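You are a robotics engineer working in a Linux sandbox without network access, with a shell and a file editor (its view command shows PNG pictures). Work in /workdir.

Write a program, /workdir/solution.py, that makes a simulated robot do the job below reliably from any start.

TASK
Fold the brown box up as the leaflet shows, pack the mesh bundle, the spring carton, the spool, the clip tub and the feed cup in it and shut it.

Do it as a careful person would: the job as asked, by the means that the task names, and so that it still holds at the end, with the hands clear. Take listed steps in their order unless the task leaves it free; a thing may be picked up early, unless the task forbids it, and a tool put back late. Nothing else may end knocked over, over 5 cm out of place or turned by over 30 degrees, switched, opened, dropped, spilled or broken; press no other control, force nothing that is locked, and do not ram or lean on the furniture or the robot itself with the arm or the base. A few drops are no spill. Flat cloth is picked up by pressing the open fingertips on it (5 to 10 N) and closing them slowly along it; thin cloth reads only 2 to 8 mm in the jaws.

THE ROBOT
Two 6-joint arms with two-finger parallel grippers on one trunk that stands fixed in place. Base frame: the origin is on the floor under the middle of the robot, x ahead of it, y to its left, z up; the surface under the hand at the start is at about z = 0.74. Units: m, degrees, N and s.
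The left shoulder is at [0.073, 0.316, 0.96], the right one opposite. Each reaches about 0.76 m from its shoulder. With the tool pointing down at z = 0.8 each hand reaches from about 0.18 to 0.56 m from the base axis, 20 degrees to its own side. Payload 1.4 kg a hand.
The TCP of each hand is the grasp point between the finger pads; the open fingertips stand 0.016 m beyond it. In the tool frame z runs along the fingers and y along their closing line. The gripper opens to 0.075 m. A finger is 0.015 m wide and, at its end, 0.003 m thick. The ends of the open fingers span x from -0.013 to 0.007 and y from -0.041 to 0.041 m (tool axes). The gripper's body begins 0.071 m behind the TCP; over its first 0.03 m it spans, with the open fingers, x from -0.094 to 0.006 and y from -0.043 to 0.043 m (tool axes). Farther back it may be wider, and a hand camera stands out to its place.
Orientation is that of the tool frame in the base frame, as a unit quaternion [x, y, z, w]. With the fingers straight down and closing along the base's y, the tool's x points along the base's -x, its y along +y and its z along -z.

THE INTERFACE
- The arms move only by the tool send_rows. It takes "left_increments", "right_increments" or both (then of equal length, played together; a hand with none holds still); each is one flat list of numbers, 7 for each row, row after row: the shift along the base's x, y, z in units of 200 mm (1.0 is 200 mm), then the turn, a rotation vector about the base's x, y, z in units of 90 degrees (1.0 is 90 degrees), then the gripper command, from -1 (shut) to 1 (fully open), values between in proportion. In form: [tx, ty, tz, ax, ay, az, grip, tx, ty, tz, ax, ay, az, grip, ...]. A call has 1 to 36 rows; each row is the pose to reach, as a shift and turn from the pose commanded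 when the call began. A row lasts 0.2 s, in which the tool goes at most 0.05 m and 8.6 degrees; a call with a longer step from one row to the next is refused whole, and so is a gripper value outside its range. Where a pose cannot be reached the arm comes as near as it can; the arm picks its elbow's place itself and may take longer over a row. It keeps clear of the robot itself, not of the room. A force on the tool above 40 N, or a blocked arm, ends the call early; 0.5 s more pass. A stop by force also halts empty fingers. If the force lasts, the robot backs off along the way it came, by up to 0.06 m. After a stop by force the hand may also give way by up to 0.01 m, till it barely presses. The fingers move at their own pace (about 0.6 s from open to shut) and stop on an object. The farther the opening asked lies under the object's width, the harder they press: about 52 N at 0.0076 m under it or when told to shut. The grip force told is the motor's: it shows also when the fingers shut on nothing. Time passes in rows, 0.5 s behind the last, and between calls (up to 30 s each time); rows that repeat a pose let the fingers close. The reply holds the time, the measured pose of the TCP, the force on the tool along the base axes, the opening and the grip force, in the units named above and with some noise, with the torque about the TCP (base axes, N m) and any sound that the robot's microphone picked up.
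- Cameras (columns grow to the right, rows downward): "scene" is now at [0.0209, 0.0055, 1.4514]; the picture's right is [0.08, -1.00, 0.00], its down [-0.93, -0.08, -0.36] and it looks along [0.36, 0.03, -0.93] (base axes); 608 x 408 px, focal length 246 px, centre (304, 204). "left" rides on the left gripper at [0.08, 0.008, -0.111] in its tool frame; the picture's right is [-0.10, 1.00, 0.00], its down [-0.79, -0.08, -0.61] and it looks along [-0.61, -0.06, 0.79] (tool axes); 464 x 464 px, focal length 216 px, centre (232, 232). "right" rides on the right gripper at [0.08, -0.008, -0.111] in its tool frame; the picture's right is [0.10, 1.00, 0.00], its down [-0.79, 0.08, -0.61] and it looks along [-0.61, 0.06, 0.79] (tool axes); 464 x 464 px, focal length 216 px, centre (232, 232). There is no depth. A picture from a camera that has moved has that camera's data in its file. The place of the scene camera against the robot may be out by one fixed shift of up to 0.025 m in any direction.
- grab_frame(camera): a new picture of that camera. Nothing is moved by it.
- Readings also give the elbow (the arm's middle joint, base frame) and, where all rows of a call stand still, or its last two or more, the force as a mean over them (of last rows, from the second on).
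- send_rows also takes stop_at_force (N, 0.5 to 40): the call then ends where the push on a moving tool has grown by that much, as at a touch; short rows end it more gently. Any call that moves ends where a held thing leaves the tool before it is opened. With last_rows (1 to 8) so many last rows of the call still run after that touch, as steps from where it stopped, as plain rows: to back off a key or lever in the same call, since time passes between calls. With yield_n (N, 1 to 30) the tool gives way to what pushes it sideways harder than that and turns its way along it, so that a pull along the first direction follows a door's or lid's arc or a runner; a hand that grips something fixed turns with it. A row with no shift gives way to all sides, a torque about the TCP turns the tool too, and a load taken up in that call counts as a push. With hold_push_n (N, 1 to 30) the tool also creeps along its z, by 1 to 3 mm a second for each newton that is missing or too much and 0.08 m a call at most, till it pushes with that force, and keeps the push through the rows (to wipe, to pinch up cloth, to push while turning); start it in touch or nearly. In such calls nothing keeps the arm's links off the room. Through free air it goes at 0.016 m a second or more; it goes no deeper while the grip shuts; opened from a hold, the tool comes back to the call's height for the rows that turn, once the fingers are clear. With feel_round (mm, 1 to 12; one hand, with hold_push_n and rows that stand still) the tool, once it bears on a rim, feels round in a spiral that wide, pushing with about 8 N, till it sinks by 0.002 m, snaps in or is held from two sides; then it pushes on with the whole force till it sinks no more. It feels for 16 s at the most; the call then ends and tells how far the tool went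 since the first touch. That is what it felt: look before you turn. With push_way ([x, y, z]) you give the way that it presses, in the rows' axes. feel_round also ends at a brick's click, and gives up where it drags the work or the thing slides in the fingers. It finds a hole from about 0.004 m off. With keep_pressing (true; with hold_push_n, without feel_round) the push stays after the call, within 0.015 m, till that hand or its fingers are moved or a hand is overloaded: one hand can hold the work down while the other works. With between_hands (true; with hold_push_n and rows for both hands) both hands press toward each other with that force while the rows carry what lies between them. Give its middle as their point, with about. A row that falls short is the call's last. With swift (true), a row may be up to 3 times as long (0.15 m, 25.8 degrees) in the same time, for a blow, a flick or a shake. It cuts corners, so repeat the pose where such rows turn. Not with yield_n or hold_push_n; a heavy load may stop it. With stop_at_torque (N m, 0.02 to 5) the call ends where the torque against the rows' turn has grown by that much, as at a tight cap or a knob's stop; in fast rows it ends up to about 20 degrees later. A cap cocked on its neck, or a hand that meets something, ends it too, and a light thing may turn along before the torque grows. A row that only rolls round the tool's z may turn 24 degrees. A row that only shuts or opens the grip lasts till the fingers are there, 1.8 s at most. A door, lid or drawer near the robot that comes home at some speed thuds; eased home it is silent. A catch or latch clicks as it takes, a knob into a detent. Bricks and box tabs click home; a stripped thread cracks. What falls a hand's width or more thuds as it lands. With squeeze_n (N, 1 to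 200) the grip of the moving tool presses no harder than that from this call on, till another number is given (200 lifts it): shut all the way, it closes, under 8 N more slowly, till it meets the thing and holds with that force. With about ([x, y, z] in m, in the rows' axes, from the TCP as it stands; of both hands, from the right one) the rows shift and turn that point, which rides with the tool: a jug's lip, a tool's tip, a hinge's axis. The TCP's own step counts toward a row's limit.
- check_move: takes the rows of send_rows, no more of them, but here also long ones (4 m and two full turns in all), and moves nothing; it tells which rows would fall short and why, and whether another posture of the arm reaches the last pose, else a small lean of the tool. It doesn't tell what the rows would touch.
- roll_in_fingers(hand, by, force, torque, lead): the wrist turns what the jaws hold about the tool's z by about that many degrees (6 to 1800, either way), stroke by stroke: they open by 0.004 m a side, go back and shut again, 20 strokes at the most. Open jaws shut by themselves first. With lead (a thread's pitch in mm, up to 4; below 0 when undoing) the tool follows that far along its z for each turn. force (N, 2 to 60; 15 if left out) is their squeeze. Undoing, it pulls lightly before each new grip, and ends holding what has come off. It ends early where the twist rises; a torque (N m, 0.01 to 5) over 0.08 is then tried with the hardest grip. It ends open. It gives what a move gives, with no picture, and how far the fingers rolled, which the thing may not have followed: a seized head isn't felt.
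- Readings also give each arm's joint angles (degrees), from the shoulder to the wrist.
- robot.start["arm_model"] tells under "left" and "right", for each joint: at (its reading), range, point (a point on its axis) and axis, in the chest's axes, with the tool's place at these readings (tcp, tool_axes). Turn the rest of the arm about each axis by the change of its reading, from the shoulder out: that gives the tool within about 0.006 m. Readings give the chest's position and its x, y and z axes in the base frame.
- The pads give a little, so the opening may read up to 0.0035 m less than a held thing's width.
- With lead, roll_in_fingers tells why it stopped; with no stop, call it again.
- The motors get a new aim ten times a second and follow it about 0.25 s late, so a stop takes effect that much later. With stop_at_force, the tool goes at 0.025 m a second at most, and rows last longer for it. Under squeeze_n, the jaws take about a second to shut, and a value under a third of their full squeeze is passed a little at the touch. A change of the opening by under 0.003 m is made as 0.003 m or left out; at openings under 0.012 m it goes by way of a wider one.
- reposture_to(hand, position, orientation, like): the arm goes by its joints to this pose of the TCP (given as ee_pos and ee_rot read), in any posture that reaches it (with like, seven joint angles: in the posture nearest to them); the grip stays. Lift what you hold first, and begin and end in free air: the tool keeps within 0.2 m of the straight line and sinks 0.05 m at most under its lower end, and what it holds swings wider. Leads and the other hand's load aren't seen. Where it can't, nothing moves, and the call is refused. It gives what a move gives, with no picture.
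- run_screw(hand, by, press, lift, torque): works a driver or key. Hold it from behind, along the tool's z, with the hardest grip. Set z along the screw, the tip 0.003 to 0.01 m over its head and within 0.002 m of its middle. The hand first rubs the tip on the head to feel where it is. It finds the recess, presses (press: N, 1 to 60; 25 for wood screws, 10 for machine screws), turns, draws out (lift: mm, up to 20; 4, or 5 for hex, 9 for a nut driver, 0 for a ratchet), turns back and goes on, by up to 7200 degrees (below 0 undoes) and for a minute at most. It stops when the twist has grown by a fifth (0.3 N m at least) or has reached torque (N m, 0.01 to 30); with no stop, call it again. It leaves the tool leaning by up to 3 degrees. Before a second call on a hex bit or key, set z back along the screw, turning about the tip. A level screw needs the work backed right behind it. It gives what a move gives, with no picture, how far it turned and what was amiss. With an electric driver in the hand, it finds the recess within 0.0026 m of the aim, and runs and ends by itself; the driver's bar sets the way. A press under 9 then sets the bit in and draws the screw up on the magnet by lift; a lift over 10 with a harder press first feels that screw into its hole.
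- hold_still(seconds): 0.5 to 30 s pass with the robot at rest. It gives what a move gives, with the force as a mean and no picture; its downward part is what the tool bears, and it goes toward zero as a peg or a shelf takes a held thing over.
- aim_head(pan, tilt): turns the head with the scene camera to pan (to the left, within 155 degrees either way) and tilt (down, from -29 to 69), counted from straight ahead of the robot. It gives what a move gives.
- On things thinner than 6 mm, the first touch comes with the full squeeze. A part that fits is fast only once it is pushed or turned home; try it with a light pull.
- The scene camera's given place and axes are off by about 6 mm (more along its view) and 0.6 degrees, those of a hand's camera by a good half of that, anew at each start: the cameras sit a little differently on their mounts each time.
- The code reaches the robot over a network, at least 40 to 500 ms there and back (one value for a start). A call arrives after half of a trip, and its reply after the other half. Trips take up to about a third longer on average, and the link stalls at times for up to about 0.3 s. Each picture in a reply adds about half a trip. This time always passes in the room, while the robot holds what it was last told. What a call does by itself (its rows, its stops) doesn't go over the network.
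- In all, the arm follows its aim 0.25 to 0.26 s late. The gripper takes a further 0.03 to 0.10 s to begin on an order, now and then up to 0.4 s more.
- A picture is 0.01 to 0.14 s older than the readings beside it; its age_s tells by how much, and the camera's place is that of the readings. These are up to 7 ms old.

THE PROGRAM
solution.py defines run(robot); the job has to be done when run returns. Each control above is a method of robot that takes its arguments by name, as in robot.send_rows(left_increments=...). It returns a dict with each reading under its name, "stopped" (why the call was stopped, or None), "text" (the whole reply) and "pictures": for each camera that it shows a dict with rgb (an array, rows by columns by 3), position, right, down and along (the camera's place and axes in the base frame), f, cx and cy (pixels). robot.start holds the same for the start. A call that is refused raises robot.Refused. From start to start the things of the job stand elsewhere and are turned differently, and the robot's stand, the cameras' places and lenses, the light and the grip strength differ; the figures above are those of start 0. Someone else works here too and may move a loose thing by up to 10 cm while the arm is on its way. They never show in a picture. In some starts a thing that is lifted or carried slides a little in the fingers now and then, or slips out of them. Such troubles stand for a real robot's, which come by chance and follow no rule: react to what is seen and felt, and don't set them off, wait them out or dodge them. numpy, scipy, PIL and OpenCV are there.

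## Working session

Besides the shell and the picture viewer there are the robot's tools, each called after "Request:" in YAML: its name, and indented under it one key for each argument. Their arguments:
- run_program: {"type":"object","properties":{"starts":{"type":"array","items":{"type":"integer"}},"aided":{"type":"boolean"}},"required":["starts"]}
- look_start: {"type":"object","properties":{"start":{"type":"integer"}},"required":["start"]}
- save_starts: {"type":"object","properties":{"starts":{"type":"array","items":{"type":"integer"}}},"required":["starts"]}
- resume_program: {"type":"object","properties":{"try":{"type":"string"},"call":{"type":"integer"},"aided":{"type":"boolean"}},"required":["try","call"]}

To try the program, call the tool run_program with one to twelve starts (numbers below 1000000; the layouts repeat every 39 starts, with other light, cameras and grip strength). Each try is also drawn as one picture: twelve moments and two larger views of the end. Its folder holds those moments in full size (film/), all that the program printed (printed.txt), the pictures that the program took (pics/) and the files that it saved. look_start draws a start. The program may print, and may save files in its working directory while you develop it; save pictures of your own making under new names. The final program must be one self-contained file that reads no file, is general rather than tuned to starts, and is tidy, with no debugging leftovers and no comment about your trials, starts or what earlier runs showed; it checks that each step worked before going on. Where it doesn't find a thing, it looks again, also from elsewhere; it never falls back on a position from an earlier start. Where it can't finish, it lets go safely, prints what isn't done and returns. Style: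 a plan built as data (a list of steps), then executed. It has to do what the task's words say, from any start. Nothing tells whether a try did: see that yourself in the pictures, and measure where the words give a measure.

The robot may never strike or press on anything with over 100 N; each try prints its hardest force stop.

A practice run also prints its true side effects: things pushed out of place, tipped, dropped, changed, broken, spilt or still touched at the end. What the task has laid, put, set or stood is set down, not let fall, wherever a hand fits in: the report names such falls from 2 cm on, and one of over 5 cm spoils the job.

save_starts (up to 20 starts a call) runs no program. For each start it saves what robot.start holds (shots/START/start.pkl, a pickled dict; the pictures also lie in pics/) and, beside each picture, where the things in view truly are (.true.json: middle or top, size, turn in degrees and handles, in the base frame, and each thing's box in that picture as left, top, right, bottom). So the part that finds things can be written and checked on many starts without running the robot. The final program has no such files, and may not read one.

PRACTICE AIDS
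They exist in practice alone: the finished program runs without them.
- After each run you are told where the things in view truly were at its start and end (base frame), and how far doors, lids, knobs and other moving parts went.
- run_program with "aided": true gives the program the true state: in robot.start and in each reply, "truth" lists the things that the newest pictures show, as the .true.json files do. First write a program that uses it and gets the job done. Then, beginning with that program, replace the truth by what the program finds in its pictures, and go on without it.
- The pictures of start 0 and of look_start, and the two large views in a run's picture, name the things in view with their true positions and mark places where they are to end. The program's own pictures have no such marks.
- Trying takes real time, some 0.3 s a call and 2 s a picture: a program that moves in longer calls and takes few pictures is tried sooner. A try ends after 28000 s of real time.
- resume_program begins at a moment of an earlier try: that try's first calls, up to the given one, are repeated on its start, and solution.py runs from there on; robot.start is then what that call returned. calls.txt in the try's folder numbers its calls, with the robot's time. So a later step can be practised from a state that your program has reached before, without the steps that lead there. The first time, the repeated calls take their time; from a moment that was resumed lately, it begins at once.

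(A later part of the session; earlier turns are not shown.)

View /workdir/pics/m.png

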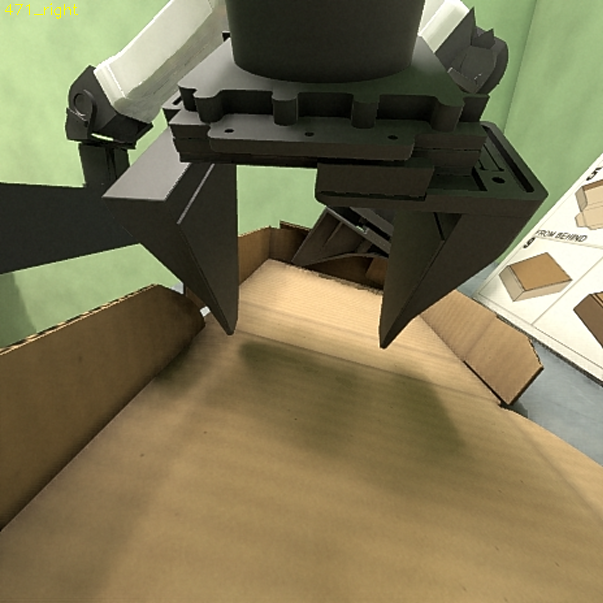

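```bash
cd /workdir && wc -l src/*.py && cat src/00_head.py src/05_box.py
```

```text
  197 src/00_head.py
   62 src/05_box.py
  235 src/10_rig.py
  113 src/20_see.py
  186 src/40_fold.py
   60 src/45_ears.py
   87 src/50_front.py
   90 src/dev.py
 1030 total
"""Fold the mailer box, pack five things in it and shut it."""
import re

import cv2
import numpy as np
from scipy.ndimage import map_coordinates
from scipy.spatial.transform import Rotation

TABLE = 0.74
MM = 0.001
X, Y, Z = np.eye(3)
HANDS = ('left', 'right')
SIDE = {'left': 1, 'right': -1}
OTHER = {'left': 'right', 'right': 'left'}


class Failed(Exception):
    """A step could not be done."""


# ---------------------------------------------------------------- geometry

def unit(v):
    v = np.asarray(v, float)
    return v / np.linalg.norm(v)


def turn(vec):
    return cv2.Rodrigues(np.asarray(vec, float))[0]


def rot(axis, degrees):
    return turn(unit(axis) * np.radians(degrees))


def rotvec(R):
    return Rotation.from_matrix(R).as_rotvec()


def pose(p=(0, 0, 0), R=np.eye(3)):
    T = np.eye(4)
    T[:3, :3], T[:3, 3] = R, p
    return T


def inv(T):
    return pose(-T[:3, :3].T @ T[:3, 3], T[:3, :3].T)


def apply(T, points):
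    return np.asarray(points, float) @ T[:3, :3].T + T[:3, 3]


def axes(z, x):
    """The rotation with this z axis and its x axis as near to x as can be."""
    z = unit(z)
    x = unit(np.asarray(x, float) - z * (z @ x))
    return np.column_stack([x, np.cross(z, x), z])


def about(point, axis, degrees):
    R = rot(axis, degrees)
    return pose(np.asarray(point) - R @ point, R)


def nudged(T, twist):
    """T shifted by twist[:3] and turned about its own origin by twist[3:]."""
    return pose(T[:3, 3] + twist[:3], turn(twist[3:]) @ T[:3, :3])


def shifted(T, shift):
    return pose(T[:3, 3] + shift, T[:3, :3])


def twist_to(A, B):
    return np.r_[B[:3, 3] - A[:3, 3], rotvec(B[:3, :3] @ A[:3, :3].T)]


def cross(a, b):
    return np.stack([a[..., 1] * b[..., 2] - a[..., 2] * b[..., 1],
                     a[..., 2] * b[..., 0] - a[..., 0] * b[..., 2],
                     a[..., 0] * b[..., 1] - a[..., 1] * b[..., 0]], -1)


DOWN = axes(-Z, -X)


# ---------------------------------------------------------------- the arms

JOINTS = [0, 1, 3, 4, 5, 6]
FRICTION = np.array([0.24, 0.65, 0.55, 0.38, 0.42, 0.35])   # degrees that a joint trails its aim
PLAY = np.array([0.18, 0.05, 0.04, 0.05, 0.07, 0.04])       # degrees of backlash, each way
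STIFFNESS = np.array([80, 80, 80, 10, 10, 10])              # N m a radian
TIP = np.array([0.002, 0, 0.0155])                          # the end of the shut fingers, tool frame
SAG = np.array([0.0, 0.07, 0.05, 0.55, 0.35, 0.0])          # degrees for each N m of weight
HAND_BALLS = MM * np.array([                                # the hand as balls: x, y, z, radius
    (0, 30, 0, 16), (0, -30, 0, 16), (-14, 36, -28, 24), (-14, -36, -28, 24), (-35, 38, -58, 30), (-35, -38, -58, 30),
    (-72, 25, -78, 34), (-72, -25, -78, 34), (-18, 25, -84, 34), (-18, -25, -84, 34), (-44, 0, -125, 40),
    (-44, 0, -166, 42), (25, 0, -135, 22), (82, 0, -118, 34)])


class Arm:
    """Kinematics of one arm; angles in degrees."""

    def __init__(self, start, hand):
        model = start['arm_model'][hand]
        chest = pose(start['chest position'], np.array(start['chest axes']).T)
        self.side, self.zero = SIDE[hand], np.array(model['at'])[JOINTS]
        self.low, self.high = np.array(model['range'])[JOINTS].T
        self.points = apply(chest, np.array(model['point'])[JOINTS])
        self.axes = np.array([chest[:3, :3] @ unit(model['axis'][j]) for j in JOINTS])
        tool = Rotation.from_matrix(np.array(model['tool_axes']).T).as_matrix()
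        self.tool = chest @ pose(model['tcp'], tool)

    def chain(self, q):
        """The tool's pose, and a point on and the direction of each joint's axis."""
        R, t = np.eye(3), np.zeros(3)
        points, dirs = np.empty((6, 3)), np.empty((6, 3))
        for j, angle in enumerate(np.radians(q - self.zero)):
            points[j], dirs[j] = R @ self.points[j] + t, R @ self.axes[j]
            Q = turn(dirs[j] * angle)
            R, t = Q @ R, Q @ (t - points[j]) + points[j]
        return pose(t, R) @ self.tool, points, dirs

    def fk(self, q):
        return self.chain(q)[0]

    def jacobian(self, q, point=(0, 0, 0)):
        T, points, dirs = self.chain(q)
        return np.vstack([cross(dirs, apply(T, point) - points).T, dirs.T])

    def strain(self, q, wrench):
        """How far the aim must lie beyond q for the fingertips to put this force and torque on things."""
        return np.degrees(self.jacobian(q, TIP).T @ wrench / STIFFNESS) if np.any(wrench) else 0

    def ik(self, goal, q, rounds=30):
        """Joint angles near q for this pose, and how far they miss it (m)."""
        weight = np.array([1, 1, 1, 0.15, 0.15, 0.15])
        for _ in range(rounds):
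            T, points, dirs = self.chain(q)
            miss = weight * np.r_[goal[:3, 3] - T[:3, 3], cv2.Rodrigues(goal[:3, :3] @ T[:3, :3].T)[0].ravel()]
            if miss @ miss < 1e-9:
                break
            J = weight[:, None] * np.vstack([cross(dirs, T[:3, 3] - points).T, dirs.T])
            step = np.degrees(np.linalg.solve(J.T @ J + 2e-5 * np.eye(6), J.T @ miss))
            q = np.clip(q + step * min(1, 25 / (abs(step).max() + 1e-9)), self.low, self.high)
        return q, np.linalg.norm(miss)

    def posture(self, T):
        """Joint angles for a pose or an array of poses, and the degrees left to the nearest joint limit
        or to a straight elbow (below 0: out of reach)."""
        x, z = T[..., :3, 0], T[..., :3, 2]
        wrist = T[..., :3, 3] - 0.044 * x - 0.1662 * z - self.points[0]
        swing = np.arctan2(wrist[..., 1], wrist[..., 0])
        ahead = np.stack([np.cos(swing), np.sin(swing), 0 * swing], -1)
        pitch = np.arctan2(-z[..., 2], (z * ahead).sum(-1))
        yaw = np.arcsin(np.clip(cross(ahead, z)[..., 2], -1, 1))
        under = -np.sin(pitch)[..., None] * ahead - np.cos(pitch)[..., None] * Z
        roll = np.arctan2((cross(under, x) * z).sum(-1), (under * x).sum(-1))
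        out = np.hypot(wrist[..., 0], wrist[..., 1]) - 0.02 - 0.0741 * np.cos(pitch)
        up = wrist[..., 2] - 0.0409 + 0.0741 * np.sin(pitch)
        upper, fore, span = 0.264, 0.2523, np.hypot(out, up)
        bend = np.arccos(np.clip((span ** 2 - upper ** 2 - fore ** 2) / (2 * upper * fore), -1, 1))
        shoulder = np.arctan2(out, up) - np.arctan2(fore * np.sin(bend), upper + fore * np.cos(bend))
        elbow = bend + np.radians(13.8)
        q = np.degrees(np.stack([-self.side * swing, shoulder, elbow, pitch - shoulder - elbow + np.pi / 2,
                                 np.pi / 2 + self.side * yaw, -self.side * roll], -1))
        room = np.minimum(q - self.low, self.high - q).min(-1)
        return q, np.minimum(room, np.degrees(bend) - 15 - 1000 * np.maximum(0, span - upper - fore))

    def room(self, path):
        """The least room to the joint limits along a path."""
        return self.posture(np.array(path))[1].min(-1)

    def balls(self, T):
        """The hand and the arm as balls (x, y, z, radius) for a pose or an array of poses."""
        q = np.radians(self.posture(T)[0])
        ahead = np.stack([np.cos(q[..., 0]), -self.side * np.sin(q[..., 0]), 0 * q[..., 0]], -1)
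        shoulder = self.points[0] + 0.02 * ahead + 0.0409 * Z
        elbow = shoulder + 0.264 * (np.sin(q[..., 1:2]) * ahead + np.cos(q[..., 1:2]) * Z)
        pitch = q[..., 1:4].sum(-1, keepdims=True) - np.pi / 2
        hand = np.swapaxes(T[..., :3, :3] @ HAND_BALLS[:, :3].T + T[..., :3, 3:], -1, -2)
        knuckle = hand[..., 11, :] - 0.0741 * (np.cos(pitch) * ahead - np.sin(pitch) * Z)
        links = np.stack([a + t * (b - a) for a, b in ((shoulder, elbow), (elbow, knuckle)) for t in np.linspace(0.2, 1, 5)], -2)
        radii = np.r_[HAND_BALLS[:, 3], [0.05] * 4, 0.07, 0.06, [0.045] * 4]
        middles = np.concatenate([hand, links], -2)
        return np.concatenate([middles, np.broadcast_to(radii[:, None], middles.shape[:-1] + (1,))], -1)

    def sag(self, q):
        """How far the joints give under the arm's weight."""
        T, points, dirs = self.chain(q)
        places = np.array([(points[1] + points[2]) / 2, (points[2] + points[3]) / 2, (points[3] + points[4]) / 2,
                           points[5], apply(T, [-0.028, 0, -0.1])])
        masses = np.array([1.2, 1.0, 0.45, 0.4, 0.78])
        borne = np.arange(1, 6)[None] >= np.arange(6)[:, None]
        levers = cross(places[None] - points[:, None], -9.81 * Z) * (borne * masses)[..., None]
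        return SAG * (levers.sum(1) * dirs).sum(1)


# ---------------------------------------------------------------- the box

CARD = 0.003


class Panel:
    """A piece of the blank. Millimetres on the flat blank: x to its right, y toward the lid."""

    def __init__(self, parent, crease, out, corners):
        self.parent = parent
        self.crease, self.out = np.r_[np.multiply(crease, MM), CARD / 2], np.r_[out, 0.0]
        self.axis = np.cross(self.out, Z)
        self.corners = np.array(corners) * MM
        self.length = ((self.corners - self.crease[:2]) @ self.out[:2]).max()


def both_ways(half):
    return half + [(-x, y) for x, y in half[::-1]]


PANELS = {
    'base': Panel(None, (0, 0), (1, 0), both_ways([(91.5, -86.7), (91.5, 86.7)])),
    'front wall': Panel('base', (0, -86.7), (0, -1), both_ways([(92, -129.6), (92, -86.7)])),
    'wall top': Panel('front wall', (0, -129.6), (0, -1), both_ways([(89, -136.2), (89, -129.6)])),
    'inner wall': Panel('wall top', (0, -136.2), (0, -1), both_ways([(86.2, -176.6), (89, -136.2)])),
    'back wall': Panel('base', (0, 86.7), (0, 1), both_ways([(92, 86.7), (92, 129.7)])),
    'lid': Panel('back wall', (0, 129.7), (0, 1), both_ways([(87, 129.7), (87, 286.3), (82, 292.7)])),
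    'lid flap': Panel('lid', (0, 292.7), (0, 1), both_ways([(82, 292.7), (70.5, 327.4)]))}
for end, sign in (('right', 1), ('left', -1)):
    for name, parent, crease, out, corners in (
            ('side', 'base', (91.5, 0), (1, 0), [(91.5, -83.4), (134.7, -83.4), (134.7, 83.4), (91.5, 83.4)]),
            ('front ear', end + ' side', (114, -83.4), (0, -1),
             [(94.7, -138.2), (122.8, -138.2), (133, -118.1), (133, -83.4), (94.7, -83.4)]),
            ('back ear', end + ' side', (114, 83.4), (0, 1),
             [(94.7, 83.4), (133, 83.4), (133, 114.4), (122.8, 134.6), (94.7, 134.6)]),
            ('lid wing', 'lid', (87, 215), (1, 0),
             [(87, 136), (98, 139.9), (107.8, 150), (114.9, 160.9), (122, 175), (122, 272.7), (87, 286.3)])):
        PANELS[end + ' ' + name] = Panel(parent, np.multiply(crease, (sign, 1)), np.multiply(out, (sign, 1)),
                                         [(sign * x, y) for x, y in corners[::sign]])
HINGE = {name: 32 + k for k, name in enumerate(PANELS) if k}     # where the estimate keeps each fold's angle


def panel_frames(state):
    """For each panel, the motion that takes it from the flat blank to where it is."""
    x, y, yaw = state[BOX]
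    frames = {'base': pose([x, y, TABLE], turn(yaw * Z))}
    for name, index in HINGE.items():
        panel = PANELS[name]
        R = turn(panel.axis * state[index])
        frames[name] = frames[panel.parent] @ pose(panel.crease - R @ panel.crease, R)
    return frames


def rest_after(folded):
    """The angle that a crease springs back to from this fold."""
    return max(0, 0.61 * (folded - 11))


def fold_for(rest):
    return rest / 0.61 + 11
```

```bash
cd /workdir && cat src/10_rig.py src/dev.py
```

```text
# ---------------------------------------------------------------- calibration and motion

OFFSET = {'left': slice(0, 6), 'right': slice(12, 18)}      # joint offsets, radians
MOUNT = {'left': slice(6, 12), 'right': slice(18, 24), 'scene': slice(24, 30)}
BOX = slice(30, 33)                                         # x, y, yaw
SLACK = np.array([0.138, 0.4])                              # farther from its aim than this, an arm counts as blocked


def wrench(push):
    """Forces, filled up with zero torques where they have none."""
    push = np.asarray(push, float)
    return push if push.shape[-1] == 6 else np.concatenate([push, 0 * push], -1)


class Rig:
    """The robot, with a running estimate of its own errors and of the box's place."""

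    def __init__(self, robot):
        self.robot = robot
        self.arm = {h: Arm(robot.start, h) for h in HANDS}
        self.state = np.zeros(33 + len(HINGE))
        arm = [0.012] * 3 + [0.035] * 3 + [0.003] * 3 + [0.006] * 3
        self.cov = np.diag(np.square(arm + arm + [0.015] * 3 + [0.012] * 3 + [1, 1, 1] + [0.001] * len(HINGE)))
        self.q, self.play, self.read = {}, {h: np.zeros(6) for h in HANDS}, {}
        self.take(robot.start)
        self.aim = dict(self.read)
        self.lead = {h: np.zeros(6) for h in HANDS}
        self.goal = {h: self.tool(h) for h in HANDS}
        self.grip = {h: 0.075 for h in HANDS}
        self.push = {h: np.zeros(6) for h in HANDS}
        self.adrift = set(HANDS)

    def take(self, reply):
        """Note the readings of a reply."""
        self.reply = reply
        for h in HANDS:
            self.read[h] = pose(reply[h + '_ee_pos'], Rotation.from_quat(reply[h + '_ee_rot']).as_matrix())
            q = self.arm[h].ik(self.read[h], np.array(reply[h + '_joint angles'])[JOINTS], 4)[0]
            self.play[h] = np.clip(self.play[h] - (q - self.q.get(h, q)), -PLAY, PLAY)
            self.q[h] = q
        return reply

    def error(self, h, q, state=None):
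        """True joint angles minus read ones, backlash apart."""
        return np.degrees((self.state if state is None else state)[OFFSET[h]]) + self.arm[h].sag(q)

    def tool(self, h, state=None):
        """Where the tool truly is."""
        return self.arm[h].fk(self.q[h] + self.play[h] + self.error(h, self.q[h], state))

    def force(self, h):
        return np.array(self.reply[h + '_ft_force'])

    def width(self, h):
        return self.reply[h + '_grip_width']

    def box(self, state=None):
        x, y, yaw = (self.state if state is None else state)[BOX]
        return pose([x, y, TABLE], turn(yaw * Z))

    def angle(self, name):
        return np.degrees(self.state[HINGE[name]])

    def camera(self, shot, state=None):
        """Where a picture was truly taken from."""
        state = self.state if state is None else state
        mount = nudged(np.eye(4), state[MOUNT[shot.name]])
        if shot.name == 'scene':
            return shot.given @ mount
        arm = self.arm[shot.name]
        true = arm.fk(shot.q + shot.play + self.error(shot.name, shot.q, state))
        return true @ inv(arm.fk(shot.q)) @ shot.given @ mount

    def update(self, residual, noise):
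        """Kalman step; residual(state) should be zero, give or take the noise's covariance."""
        state = self.state.copy()
        for _ in range(2):
            r = residual(state)
            H = np.array([(residual(state + 1e-5 * e) - r) / 1e-5 for e in np.eye(len(state))]).T
            S = H @ self.cov @ H.T + noise
            gain = np.linalg.solve(S, H @ self.cov).T
            surprise = r + H @ (self.state - state)
            state = self.state - gain @ surprise
        self.state, self.cov = state, self.cov - gain @ S @ gain.T
        return surprise @ np.linalg.solve(S, surprise)

    def look(self, name):
        return Shot(self, name, self.robot.grab_frame(camera=name)['pictures'][name])

    def send(self, aims, grips, loose=False, **options):
        """Play lists of aims (poses as the robot reads them), 36 rows a call. Tells why it stopped.
        With loose, it goes on when the robot finds that something has left the fingers."""
        aims, grips = {h: list(aims[h]) for h in aims}, {h: list(grips[h]) for h in aims}
        while any(aims.values()):
            self.fill_in(aims, grips)
            rows = {h + '_increments': [float(v) for T, grip in zip(aims[h][:36], grips[h]) for v in np.r_[
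                twist_to(self.aim[h], T) / np.repeat([0.2, np.pi / 2], 3), np.clip(grip / 0.0375 - 1, -1, 1)]] for h in aims}
            reply = self.take(self.robot.send_rows(**rows, **options))
            stopped = reply['stopped'] or ('out of reach' if 'out of reach' in reply['text'] else None)
            row = re.search(r'row (\d+)', stopped or '')
            done = int(row.group(1)) - 1 if row else min(36, *map(len, aims.values())) - 1
            for h in aims:
                self.aim[h], self.grip[h] = self.read[h] if stopped else aims[h][done], grips[h][done]
            self.adrift |= set(aims) if stopped else set()
            if stopped and not (loose and 'left the tool' in stopped):
                for h in aims:
                    self.goal[h], self.lead[h], self.push[h] = self.tool(h), np.zeros(6), np.zeros(6)
                return stopped
            for h in aims:
                back = [nudged(self.aim[h], k / 6 * twist_to(self.aim[h], aims[h][done])) for k in range(1, 7)] if stopped else []
                aims[h], grips[h] = back + aims[h][done + 1:], [grips[h][done]] * len(back) + grips[h][done + 1:]
        return None

    def fill_in(self, aims, grips):
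        """Put rows between aims that lie farther apart than a row can go."""
        k = 0
        while k < len(next(iter(aims.values()))):
            before = {h: aims[h][k - 1] if k else self.aim[h] for h in aims}
            moves = {h: twist_to(before[h], aims[h][k]) for h in aims}
            if any(np.linalg.norm(m[:3]) > 0.047 or np.linalg.norm(m[3:]) > 0.138 for m in moves.values()):
                for h in aims:
                    aims[h].insert(k, nudged(before[h], moves[h] / 2))
                    grips[h].insert(k, grips[h][k])
            else:
                k += 1

    def anchor_aim(self, h):
        """After a stop the robot's aim is not known exactly: set it anew. The hand must be in free air."""
        if h in self.adrift:
            try:
                self.take(self.robot.reposture_to(hand=h, position=list(self.aim[h][:3, 3]), like=self.reply[h + '_joint angles'],
                                                  orientation=list(Rotation.from_matrix(self.aim[h][:3, :3]).as_quat())))
                self.adrift.discard(h)
            except self.robot.Refused:
                pass

    def follow(self, paths, grips=None, pushes=None, step=0.03, rest=1, lead=True, **options):
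        """Take each hand through its list of true poses; the lists are played together."""
        paths = {h: [self.goal[h]] + list(path) for h, path in paths.items()}
        grips = {h: np.broadcast_to((grips or {}).get(h, self.grip[h]), len(paths[h]) - 1) for h in paths}
        pushes = {h: np.vstack([self.push[h], np.broadcast_to(wrench((pushes or {}).get(h, np.zeros(3))), (len(paths[h]) - 1, 6))])
                  for h in paths}
        aims, widths = {h: [] for h in paths}, {h: [] for h in paths}
        q = {h: self.arm[h].ik(self.goal[h], self.q[h])[0] for h in paths}
        for k in range(len(next(iter(grips.values())))):
            moves = {h: twist_to(path[k], path[k + 1]) for h, path in paths.items()}
            count = max(max(np.linalg.norm(m[:3]) / step, np.linalg.norm(m[3:]) / min(0.115, 8 * step),
                            np.linalg.norm((pushes[h][k + 1] - pushes[h][k]) * [1, 1, 1, 5, 5, 5]) / 3) for h, m in moves.items())
            for share in np.linspace(0, 1, max(1, int(np.ceil(count))) + 1)[1:]:
                for h in paths:
                    new = self.arm[h].ik(nudged(paths[h][k], share * moves[h]), q[h])[0]
                    if lead:
                        self.lead[h] = np.clip(self.lead[h] + 3 * (new - q[h]) * FRICTION, -FRICTION - PLAY, FRICTION + PLAY)
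                    q[h] = new
                    strain = self.arm[h].strain(new, pushes[h][k] + share * (pushes[h][k + 1] - pushes[h][k]))
                    if np.any(strain):
                        lag = twist_to(self.arm[h].fk(new), self.arm[h].fk(new + strain)).reshape(2, 3)
                        strain /= max(1, *np.linalg.norm(lag, axis=1) / SLACK)
                    aims[h].append(self.arm[h].fk(new - self.error(h, new) + self.lead[h] + strain))
                    widths[h].append(grips[h][k])
        for h in paths:
            aims[h] += aims[h][-1:] * rest
            widths[h] += widths[h][-1:] * rest
            self.goal[h], self.push[h] = paths[h][-1], pushes[h][-1]
        return self.send(aims, widths, **options)

    def go(self, h, *path, grip=None, push=(0, 0, 0), **options):
        return self.follow({h: path}, None if grip is None else {h: grip}, {h: push}, **options)

    def gap(self, h, path, other=None):
        """The least distance between this arm on a path and the other arm."""
        mine = self.arm[h].balls(np.array(path)).reshape(-1, 1, 4)
        its = self.arm[OTHER[h]].balls(self.goal[OTHER[h]] if other is None else other)
        return (np.linalg.norm(mine[..., :3] - its[:, :3], axis=-1) - mine[..., 3] - its[:, 3]).min()

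    def travel(self, h, T, height=0.1, grip=None):
        """Go up to this height over the table, across, round the other arm if need be, and down to T."""
        def raised(T):
            return shifted(T, max(0, TABLE + height - T[2, 3]) * Z)

        def sweep(A, B):
            first, last = arm.posture(A)[0], arm.posture(B)[0]
            return [raised(arm.fk(q)) for q in np.linspace(first, last, 2 + int(abs(last - first).max() / 5.5))[1:-1]] + [B]

        arm, start, end, ways = self.arm[h], raised(self.goal[h]), raised(T), []
        if h in self.adrift:
            self.go(h, start, rest=0)
            self.anchor_aim(h)
        for aside in (0, 0.06, 0.12, 0.2):
            stops = [start] + [shifted(A, aside * unit([-0.4, SIDE[h], 0])) for A in (start, end) if aside] + [end]
            way = [start] + [P for A, B in zip(stops, stops[1:]) for P in sweep(A, B)]
            ways.append((min(0.02, self.gap(h, way)), -aside, way))
        return self.go(h, *max(ways, key=lambda w: w[:2])[2], T, grip=grip, step=0.04)

    def force_along(self, h, path, grips, points, most=14, gain=0.9):
        """Take a point of the tool along a path, pushing harder wherever it falls behind."""
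        force = self.push[h][:3]
        for T, grip, point in zip(path, np.broadcast_to(grips, len(path)), np.broadcast_to(points, (len(path), 3))):
            push = np.r_[force, np.cross(T[:3, :3] @ (point - TIP), force)]
            stopped = self.go(h, T, grip=grip, push=push, step=0.012, rest=0, loose=True)
            if stopped:
                return stopped
            J = self.arm[h].jacobian(self.q[h], point)[:3]
            miss = apply(T, point) - apply(self.tool(h), point)
            force = force + gain * np.linalg.solve(J / STIFFNESS @ J.T, miss)
            force *= min(1, most / np.linalg.norm(force))
            if TRACE: trace(self, h, f'miss {np.round(self.box()[:3,:3].T @ miss * 1000)} f {np.round(self.box()[:3,:3].T @ force)[1:]}')
        return None

    def felt(self, h):
        """The force that the fingertips put on things, from how far the joints lag behind their aim."""
        arm = self.arm[h]
        lag = arm.ik(self.aim[h], self.q[h])[0] - self.q[h]
        J = np.degrees(arm.jacobian(self.q[h], TIP)[:3].T / STIFFNESS[:, None])
        return np.linalg.lstsq(J / FRICTION[:, None], lag / FRICTION, rcond=None)[0]

    def settle(self, h, within=0.001, rounds=3):
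        """Work off what friction has left of the way to the goal."""
        arm = self.arm[h]
        for _ in range(rounds):
            miss = twist_to(self.tool(h), self.goal[h])
            if np.linalg.norm(miss[:3]) < within:
                break
            J = np.radians(arm.jacobian(self.q[h])) * np.array([1, 1, 1, 0.05, 0.05, 0.05])[:, None]
            need = np.linalg.solve(J.T @ J + 1e-7 * np.eye(6), J.T @ (miss * [1, 1, 1, 0.05, 0.05, 0.05]))
            aim = arm.ik(self.aim[h], self.q[h])[0]
            ahead = aim - self.q[h]
            slack = np.where(ahead * need < 0, -ahead + np.sign(need) * 0.6 * FRICTION, 0) * (abs(need) > 0.12)
            aim = aim + np.clip(need, -1.2, 1.2) + slack
            true = arm.ik(self.goal[h], self.q[h])[0]
            self.lead[h] = aim - true + self.error(h, true)
            self.send({h: [arm.fk(aim)] * 2}, {h: [self.grip[h]] * 2})
        return twist_to(self.tool(h), self.goal[h])[:3]


import pickle, sys, os, time
np.set_printoptions(precision=1, suppress=True, linewidth=200)
TRACE = False
_LOG = open('log.txt', 'w')
def log(*a):
    print(*a, file=_LOG, flush=True)
class Counted:
    def __init__(s, robot, n=0): s._r = robot; s.n = n; s.seen = {}; s.truth = []; s.start = robot.start; s.Refused = robot.Refused
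    def __getattr__(s, k):
        f = getattr(s._r, k)
        def g(**kw):
            s.n += 1
            r = f(**kw); s.truth = r.get('truth', getattr(s, 'truth', [])); s.seen.update({t['name'].replace('brown box ', ''): t['now'] for t in s.truth if 'now' in t})
            extra = [l for l in r['text'].split('\n') if not l.startswith(('left_', 'right_', 'chest', 'head', 'time_s', 'stops so far', 'left joints allow', 'you aimed', 'right joints allow'))]
            if extra and k != 'grab_frame': log('   !', s.n, k, str(extra)[:200], '|', str(r.get('stopped'))[:40])
            return r
        return g
def save(rig, tag, extra=None):
    r = rig.robot; rig.robot = None
    pickle.dump(({k: v for k, v in rig.__dict__.items() if k not in ('arm',)}, {h: a.__dict__ for h, a in rig.arm.items()}, r.n, extra), open(f'cp_{tag}.pkl', 'wb')); rig.robot = r
    log('CHECKPOINT', tag, 'call', r.n)
def load(robot, path):
    import glob
    d, arms, n, extra = pickle.load(open(sorted(glob.glob('/workdir/runs/' + path))[-1], 'rb'))
    rig = Rig.__new__(Rig); rig.__dict__.update(d); rig.robot = Counted(robot, n); rig.arm = {}
    for h in HANDS:
        rig.arm[h] = Arm.__new__(Arm); rig.arm[h].__dict__.update(arms[h]); rig.arm[h].side = SIDE[h]
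    rig.extra = extra; rig.adrift = getattr(rig, 'adrift', set(HANDS)); rig.robot.seen = {k: rig.angle(k) for k in HINGE if len(rig.state) > 33}
    if len(rig.state) == 33:
        n = len(HINGE); rig.state = np.r_[rig.state, np.zeros(n)]; c = np.eye(33 + n) * 1e-6; c[:33, :33] = rig.cov; rig.cov = c
    rig.push = {h: wrench(getattr(rig, 'push', {}).get(h, np.zeros(3))) for h in HANDS}
    return rig
def truth(rig, pic=True):
    if pic: rig.look('scene')
    T = {t['name'].replace('brown box ', ''): t for t in rig.robot.truth}
    b = T.get('brown box', {})
    return str((b.get('centre'), b.get('yaw'), b.get('tilt'))) + ' ' + ' '.join(f"{k}={t['now']:.0f}" for k, t in sorted(T.items()) if 'now' in t and abs(t['now']) > 0.6)
def park(rig):
    rig.follow({h: [pose([0.25, 0.36 * SIDE[h], 0.97], DOWN)] for h in HANDS})
def calibrate(rig):
    park(rig)
    shot = rig.look('scene')
    box, score = match_blank(shot, rig.camera(shot), np.array([0.42, 0.05]), np.radians(np.r_[-50:51:3, 130:231:3]), 0.3)
    rig.state[BOX] = box
    log('match', box[:2] * 1000, np.degrees(box[2]), score, sight_blank(rig, 'scene'))
    c = rig.box()[:3, 3]
    for h in HANDS:
        s = SIDE[h]; first = True
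        for dp, yaw, lean in [((-.04, .06, .15), 45, (0, -10)), ((-.03, .02, .08), 90, (-20, 0)), ((-.05, -.04, .07), 10, (-25, 0)), ((0, 0, .07), 50, (10, -25)), ((-.05, .05, .06), 110, (0, 0))]:
            T = pose(c + np.array(dp) * [1, s, 1], turn(np.radians([lean[0] * s, lean[1], 0])) @ rot(Z, -s * yaw) @ DOWN)
            q, e = rig.arm[h].ik(T, rig.q[h])
            rig.go(h, rig.arm[h].fk(q)); n = sight_blank(rig, h, first); first = first and n < 90
            log(h, round(e, 4), n, rig.state[BOX][:2] * 1000, np.degrees(rig.state[32]).round(2), np.degrees(rig.state[OFFSET[h]]), rig.state[MOUNT[h]][:3] * 1000)
        rig.go(h, shifted(rig.goal[h], 0.06 * Z), pose([0.25, 0.36 * s, 0.97], DOWN))
def at(B, p, R, point=TIP):
    """tool pose with its point at p (box frame, mm), R in the world"""
    return pose(apply(B, np.array(p) * MM) - R @ point, R)
def tipin(rig, h, point=TIP):
    return apply(inv(rig.box()) @ rig.tool(h), point) * 1000

def true_state(rig):
    T = {t['name'].replace('brown box ', ''): t for t in rig.robot.truth}
    a, b = [], []
    for k in ('front wall', 'back wall', 'left side', 'right side'):
        if k in T: a.append(PANELS[k].crease[:2]); b.append(T[k]['pivot'][:2])
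    P = None
    if 'brown box' in T:
        a.append([0, 0]); b.append(T['brown box']['centre'][:2]); a = np.array(a) @ [1, 1j]; b = np.array(b) @ [1, 1j]
        yaw = np.angle(((b - b.mean()) * np.conj(a - a.mean())).sum() + 0.01 * np.exp(1j * np.radians(T['brown box']['yaw'])))
        c = b.mean() - a.mean() * np.exp(1j * yaw); P = pose([c.real, c.imag, TABLE], turn(yaw * Z))
    return P, dict(rig.robot.seen)
def aided_observe(rig):
    rig.look('scene'); P, ang = true_state(rig)
    if P is not None:
        if not hasattr(rig, 'gauge'): rig.gauge = rig.box() @ inv(P)
        P = rig.gauge @ P; rig.state[BOX] = P[0, 3], P[1, 3], np.arctan2(P[1, 0], P[0, 0])
    for k, v in ang.items(): rig.state[HINGE[k]] = np.radians(v)
def brief(rig):
    P, ang = true_state(rig)
    return ('' if P is None else f'box {P[0,3]*1000:.0f} {P[1,3]*1000:.0f} {np.degrees(np.arctan2(P[1,0],P[0,0])):.1f} ') + ' '.join(f"{''.join(w[0] for w in k.split()).upper()}={v:.0f}" for k, v in sorted(ang.items()) if abs(v - getattr(rig, 'quiet', {}).get(k, 0)) > 1.5)
def trace(rig, h, tag=''):
    g = rig.width(h); T = inv(rig.box()) @ rig.tool(h)
    P, _ = true_state(rig)
    if P is not None and hasattr(rig, 'gauge'): T = inv(rig.gauge @ P) @ rig.tool(h)
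    a, b = (apply(T, TIP + [0, s * g / 2, 0]) * 1000 for s in (1, -1))
    log(' ', tag, h[0], a, b, 'g', round(g * 1000, 1), rig.reply[h + '_grasp_force'], 'roll', round(np.degrees(np.arcsin(T[2, 1])), 1), 'F', np.round(rig.box()[:3, :3].T @ rig.force(h)).astype(int), brief(rig))
def hush(rig):
    rig.quiet = {}; log('STATE', brief(rig)); rig.quiet = {k: rig.angle(k) for k in HINGE}
```

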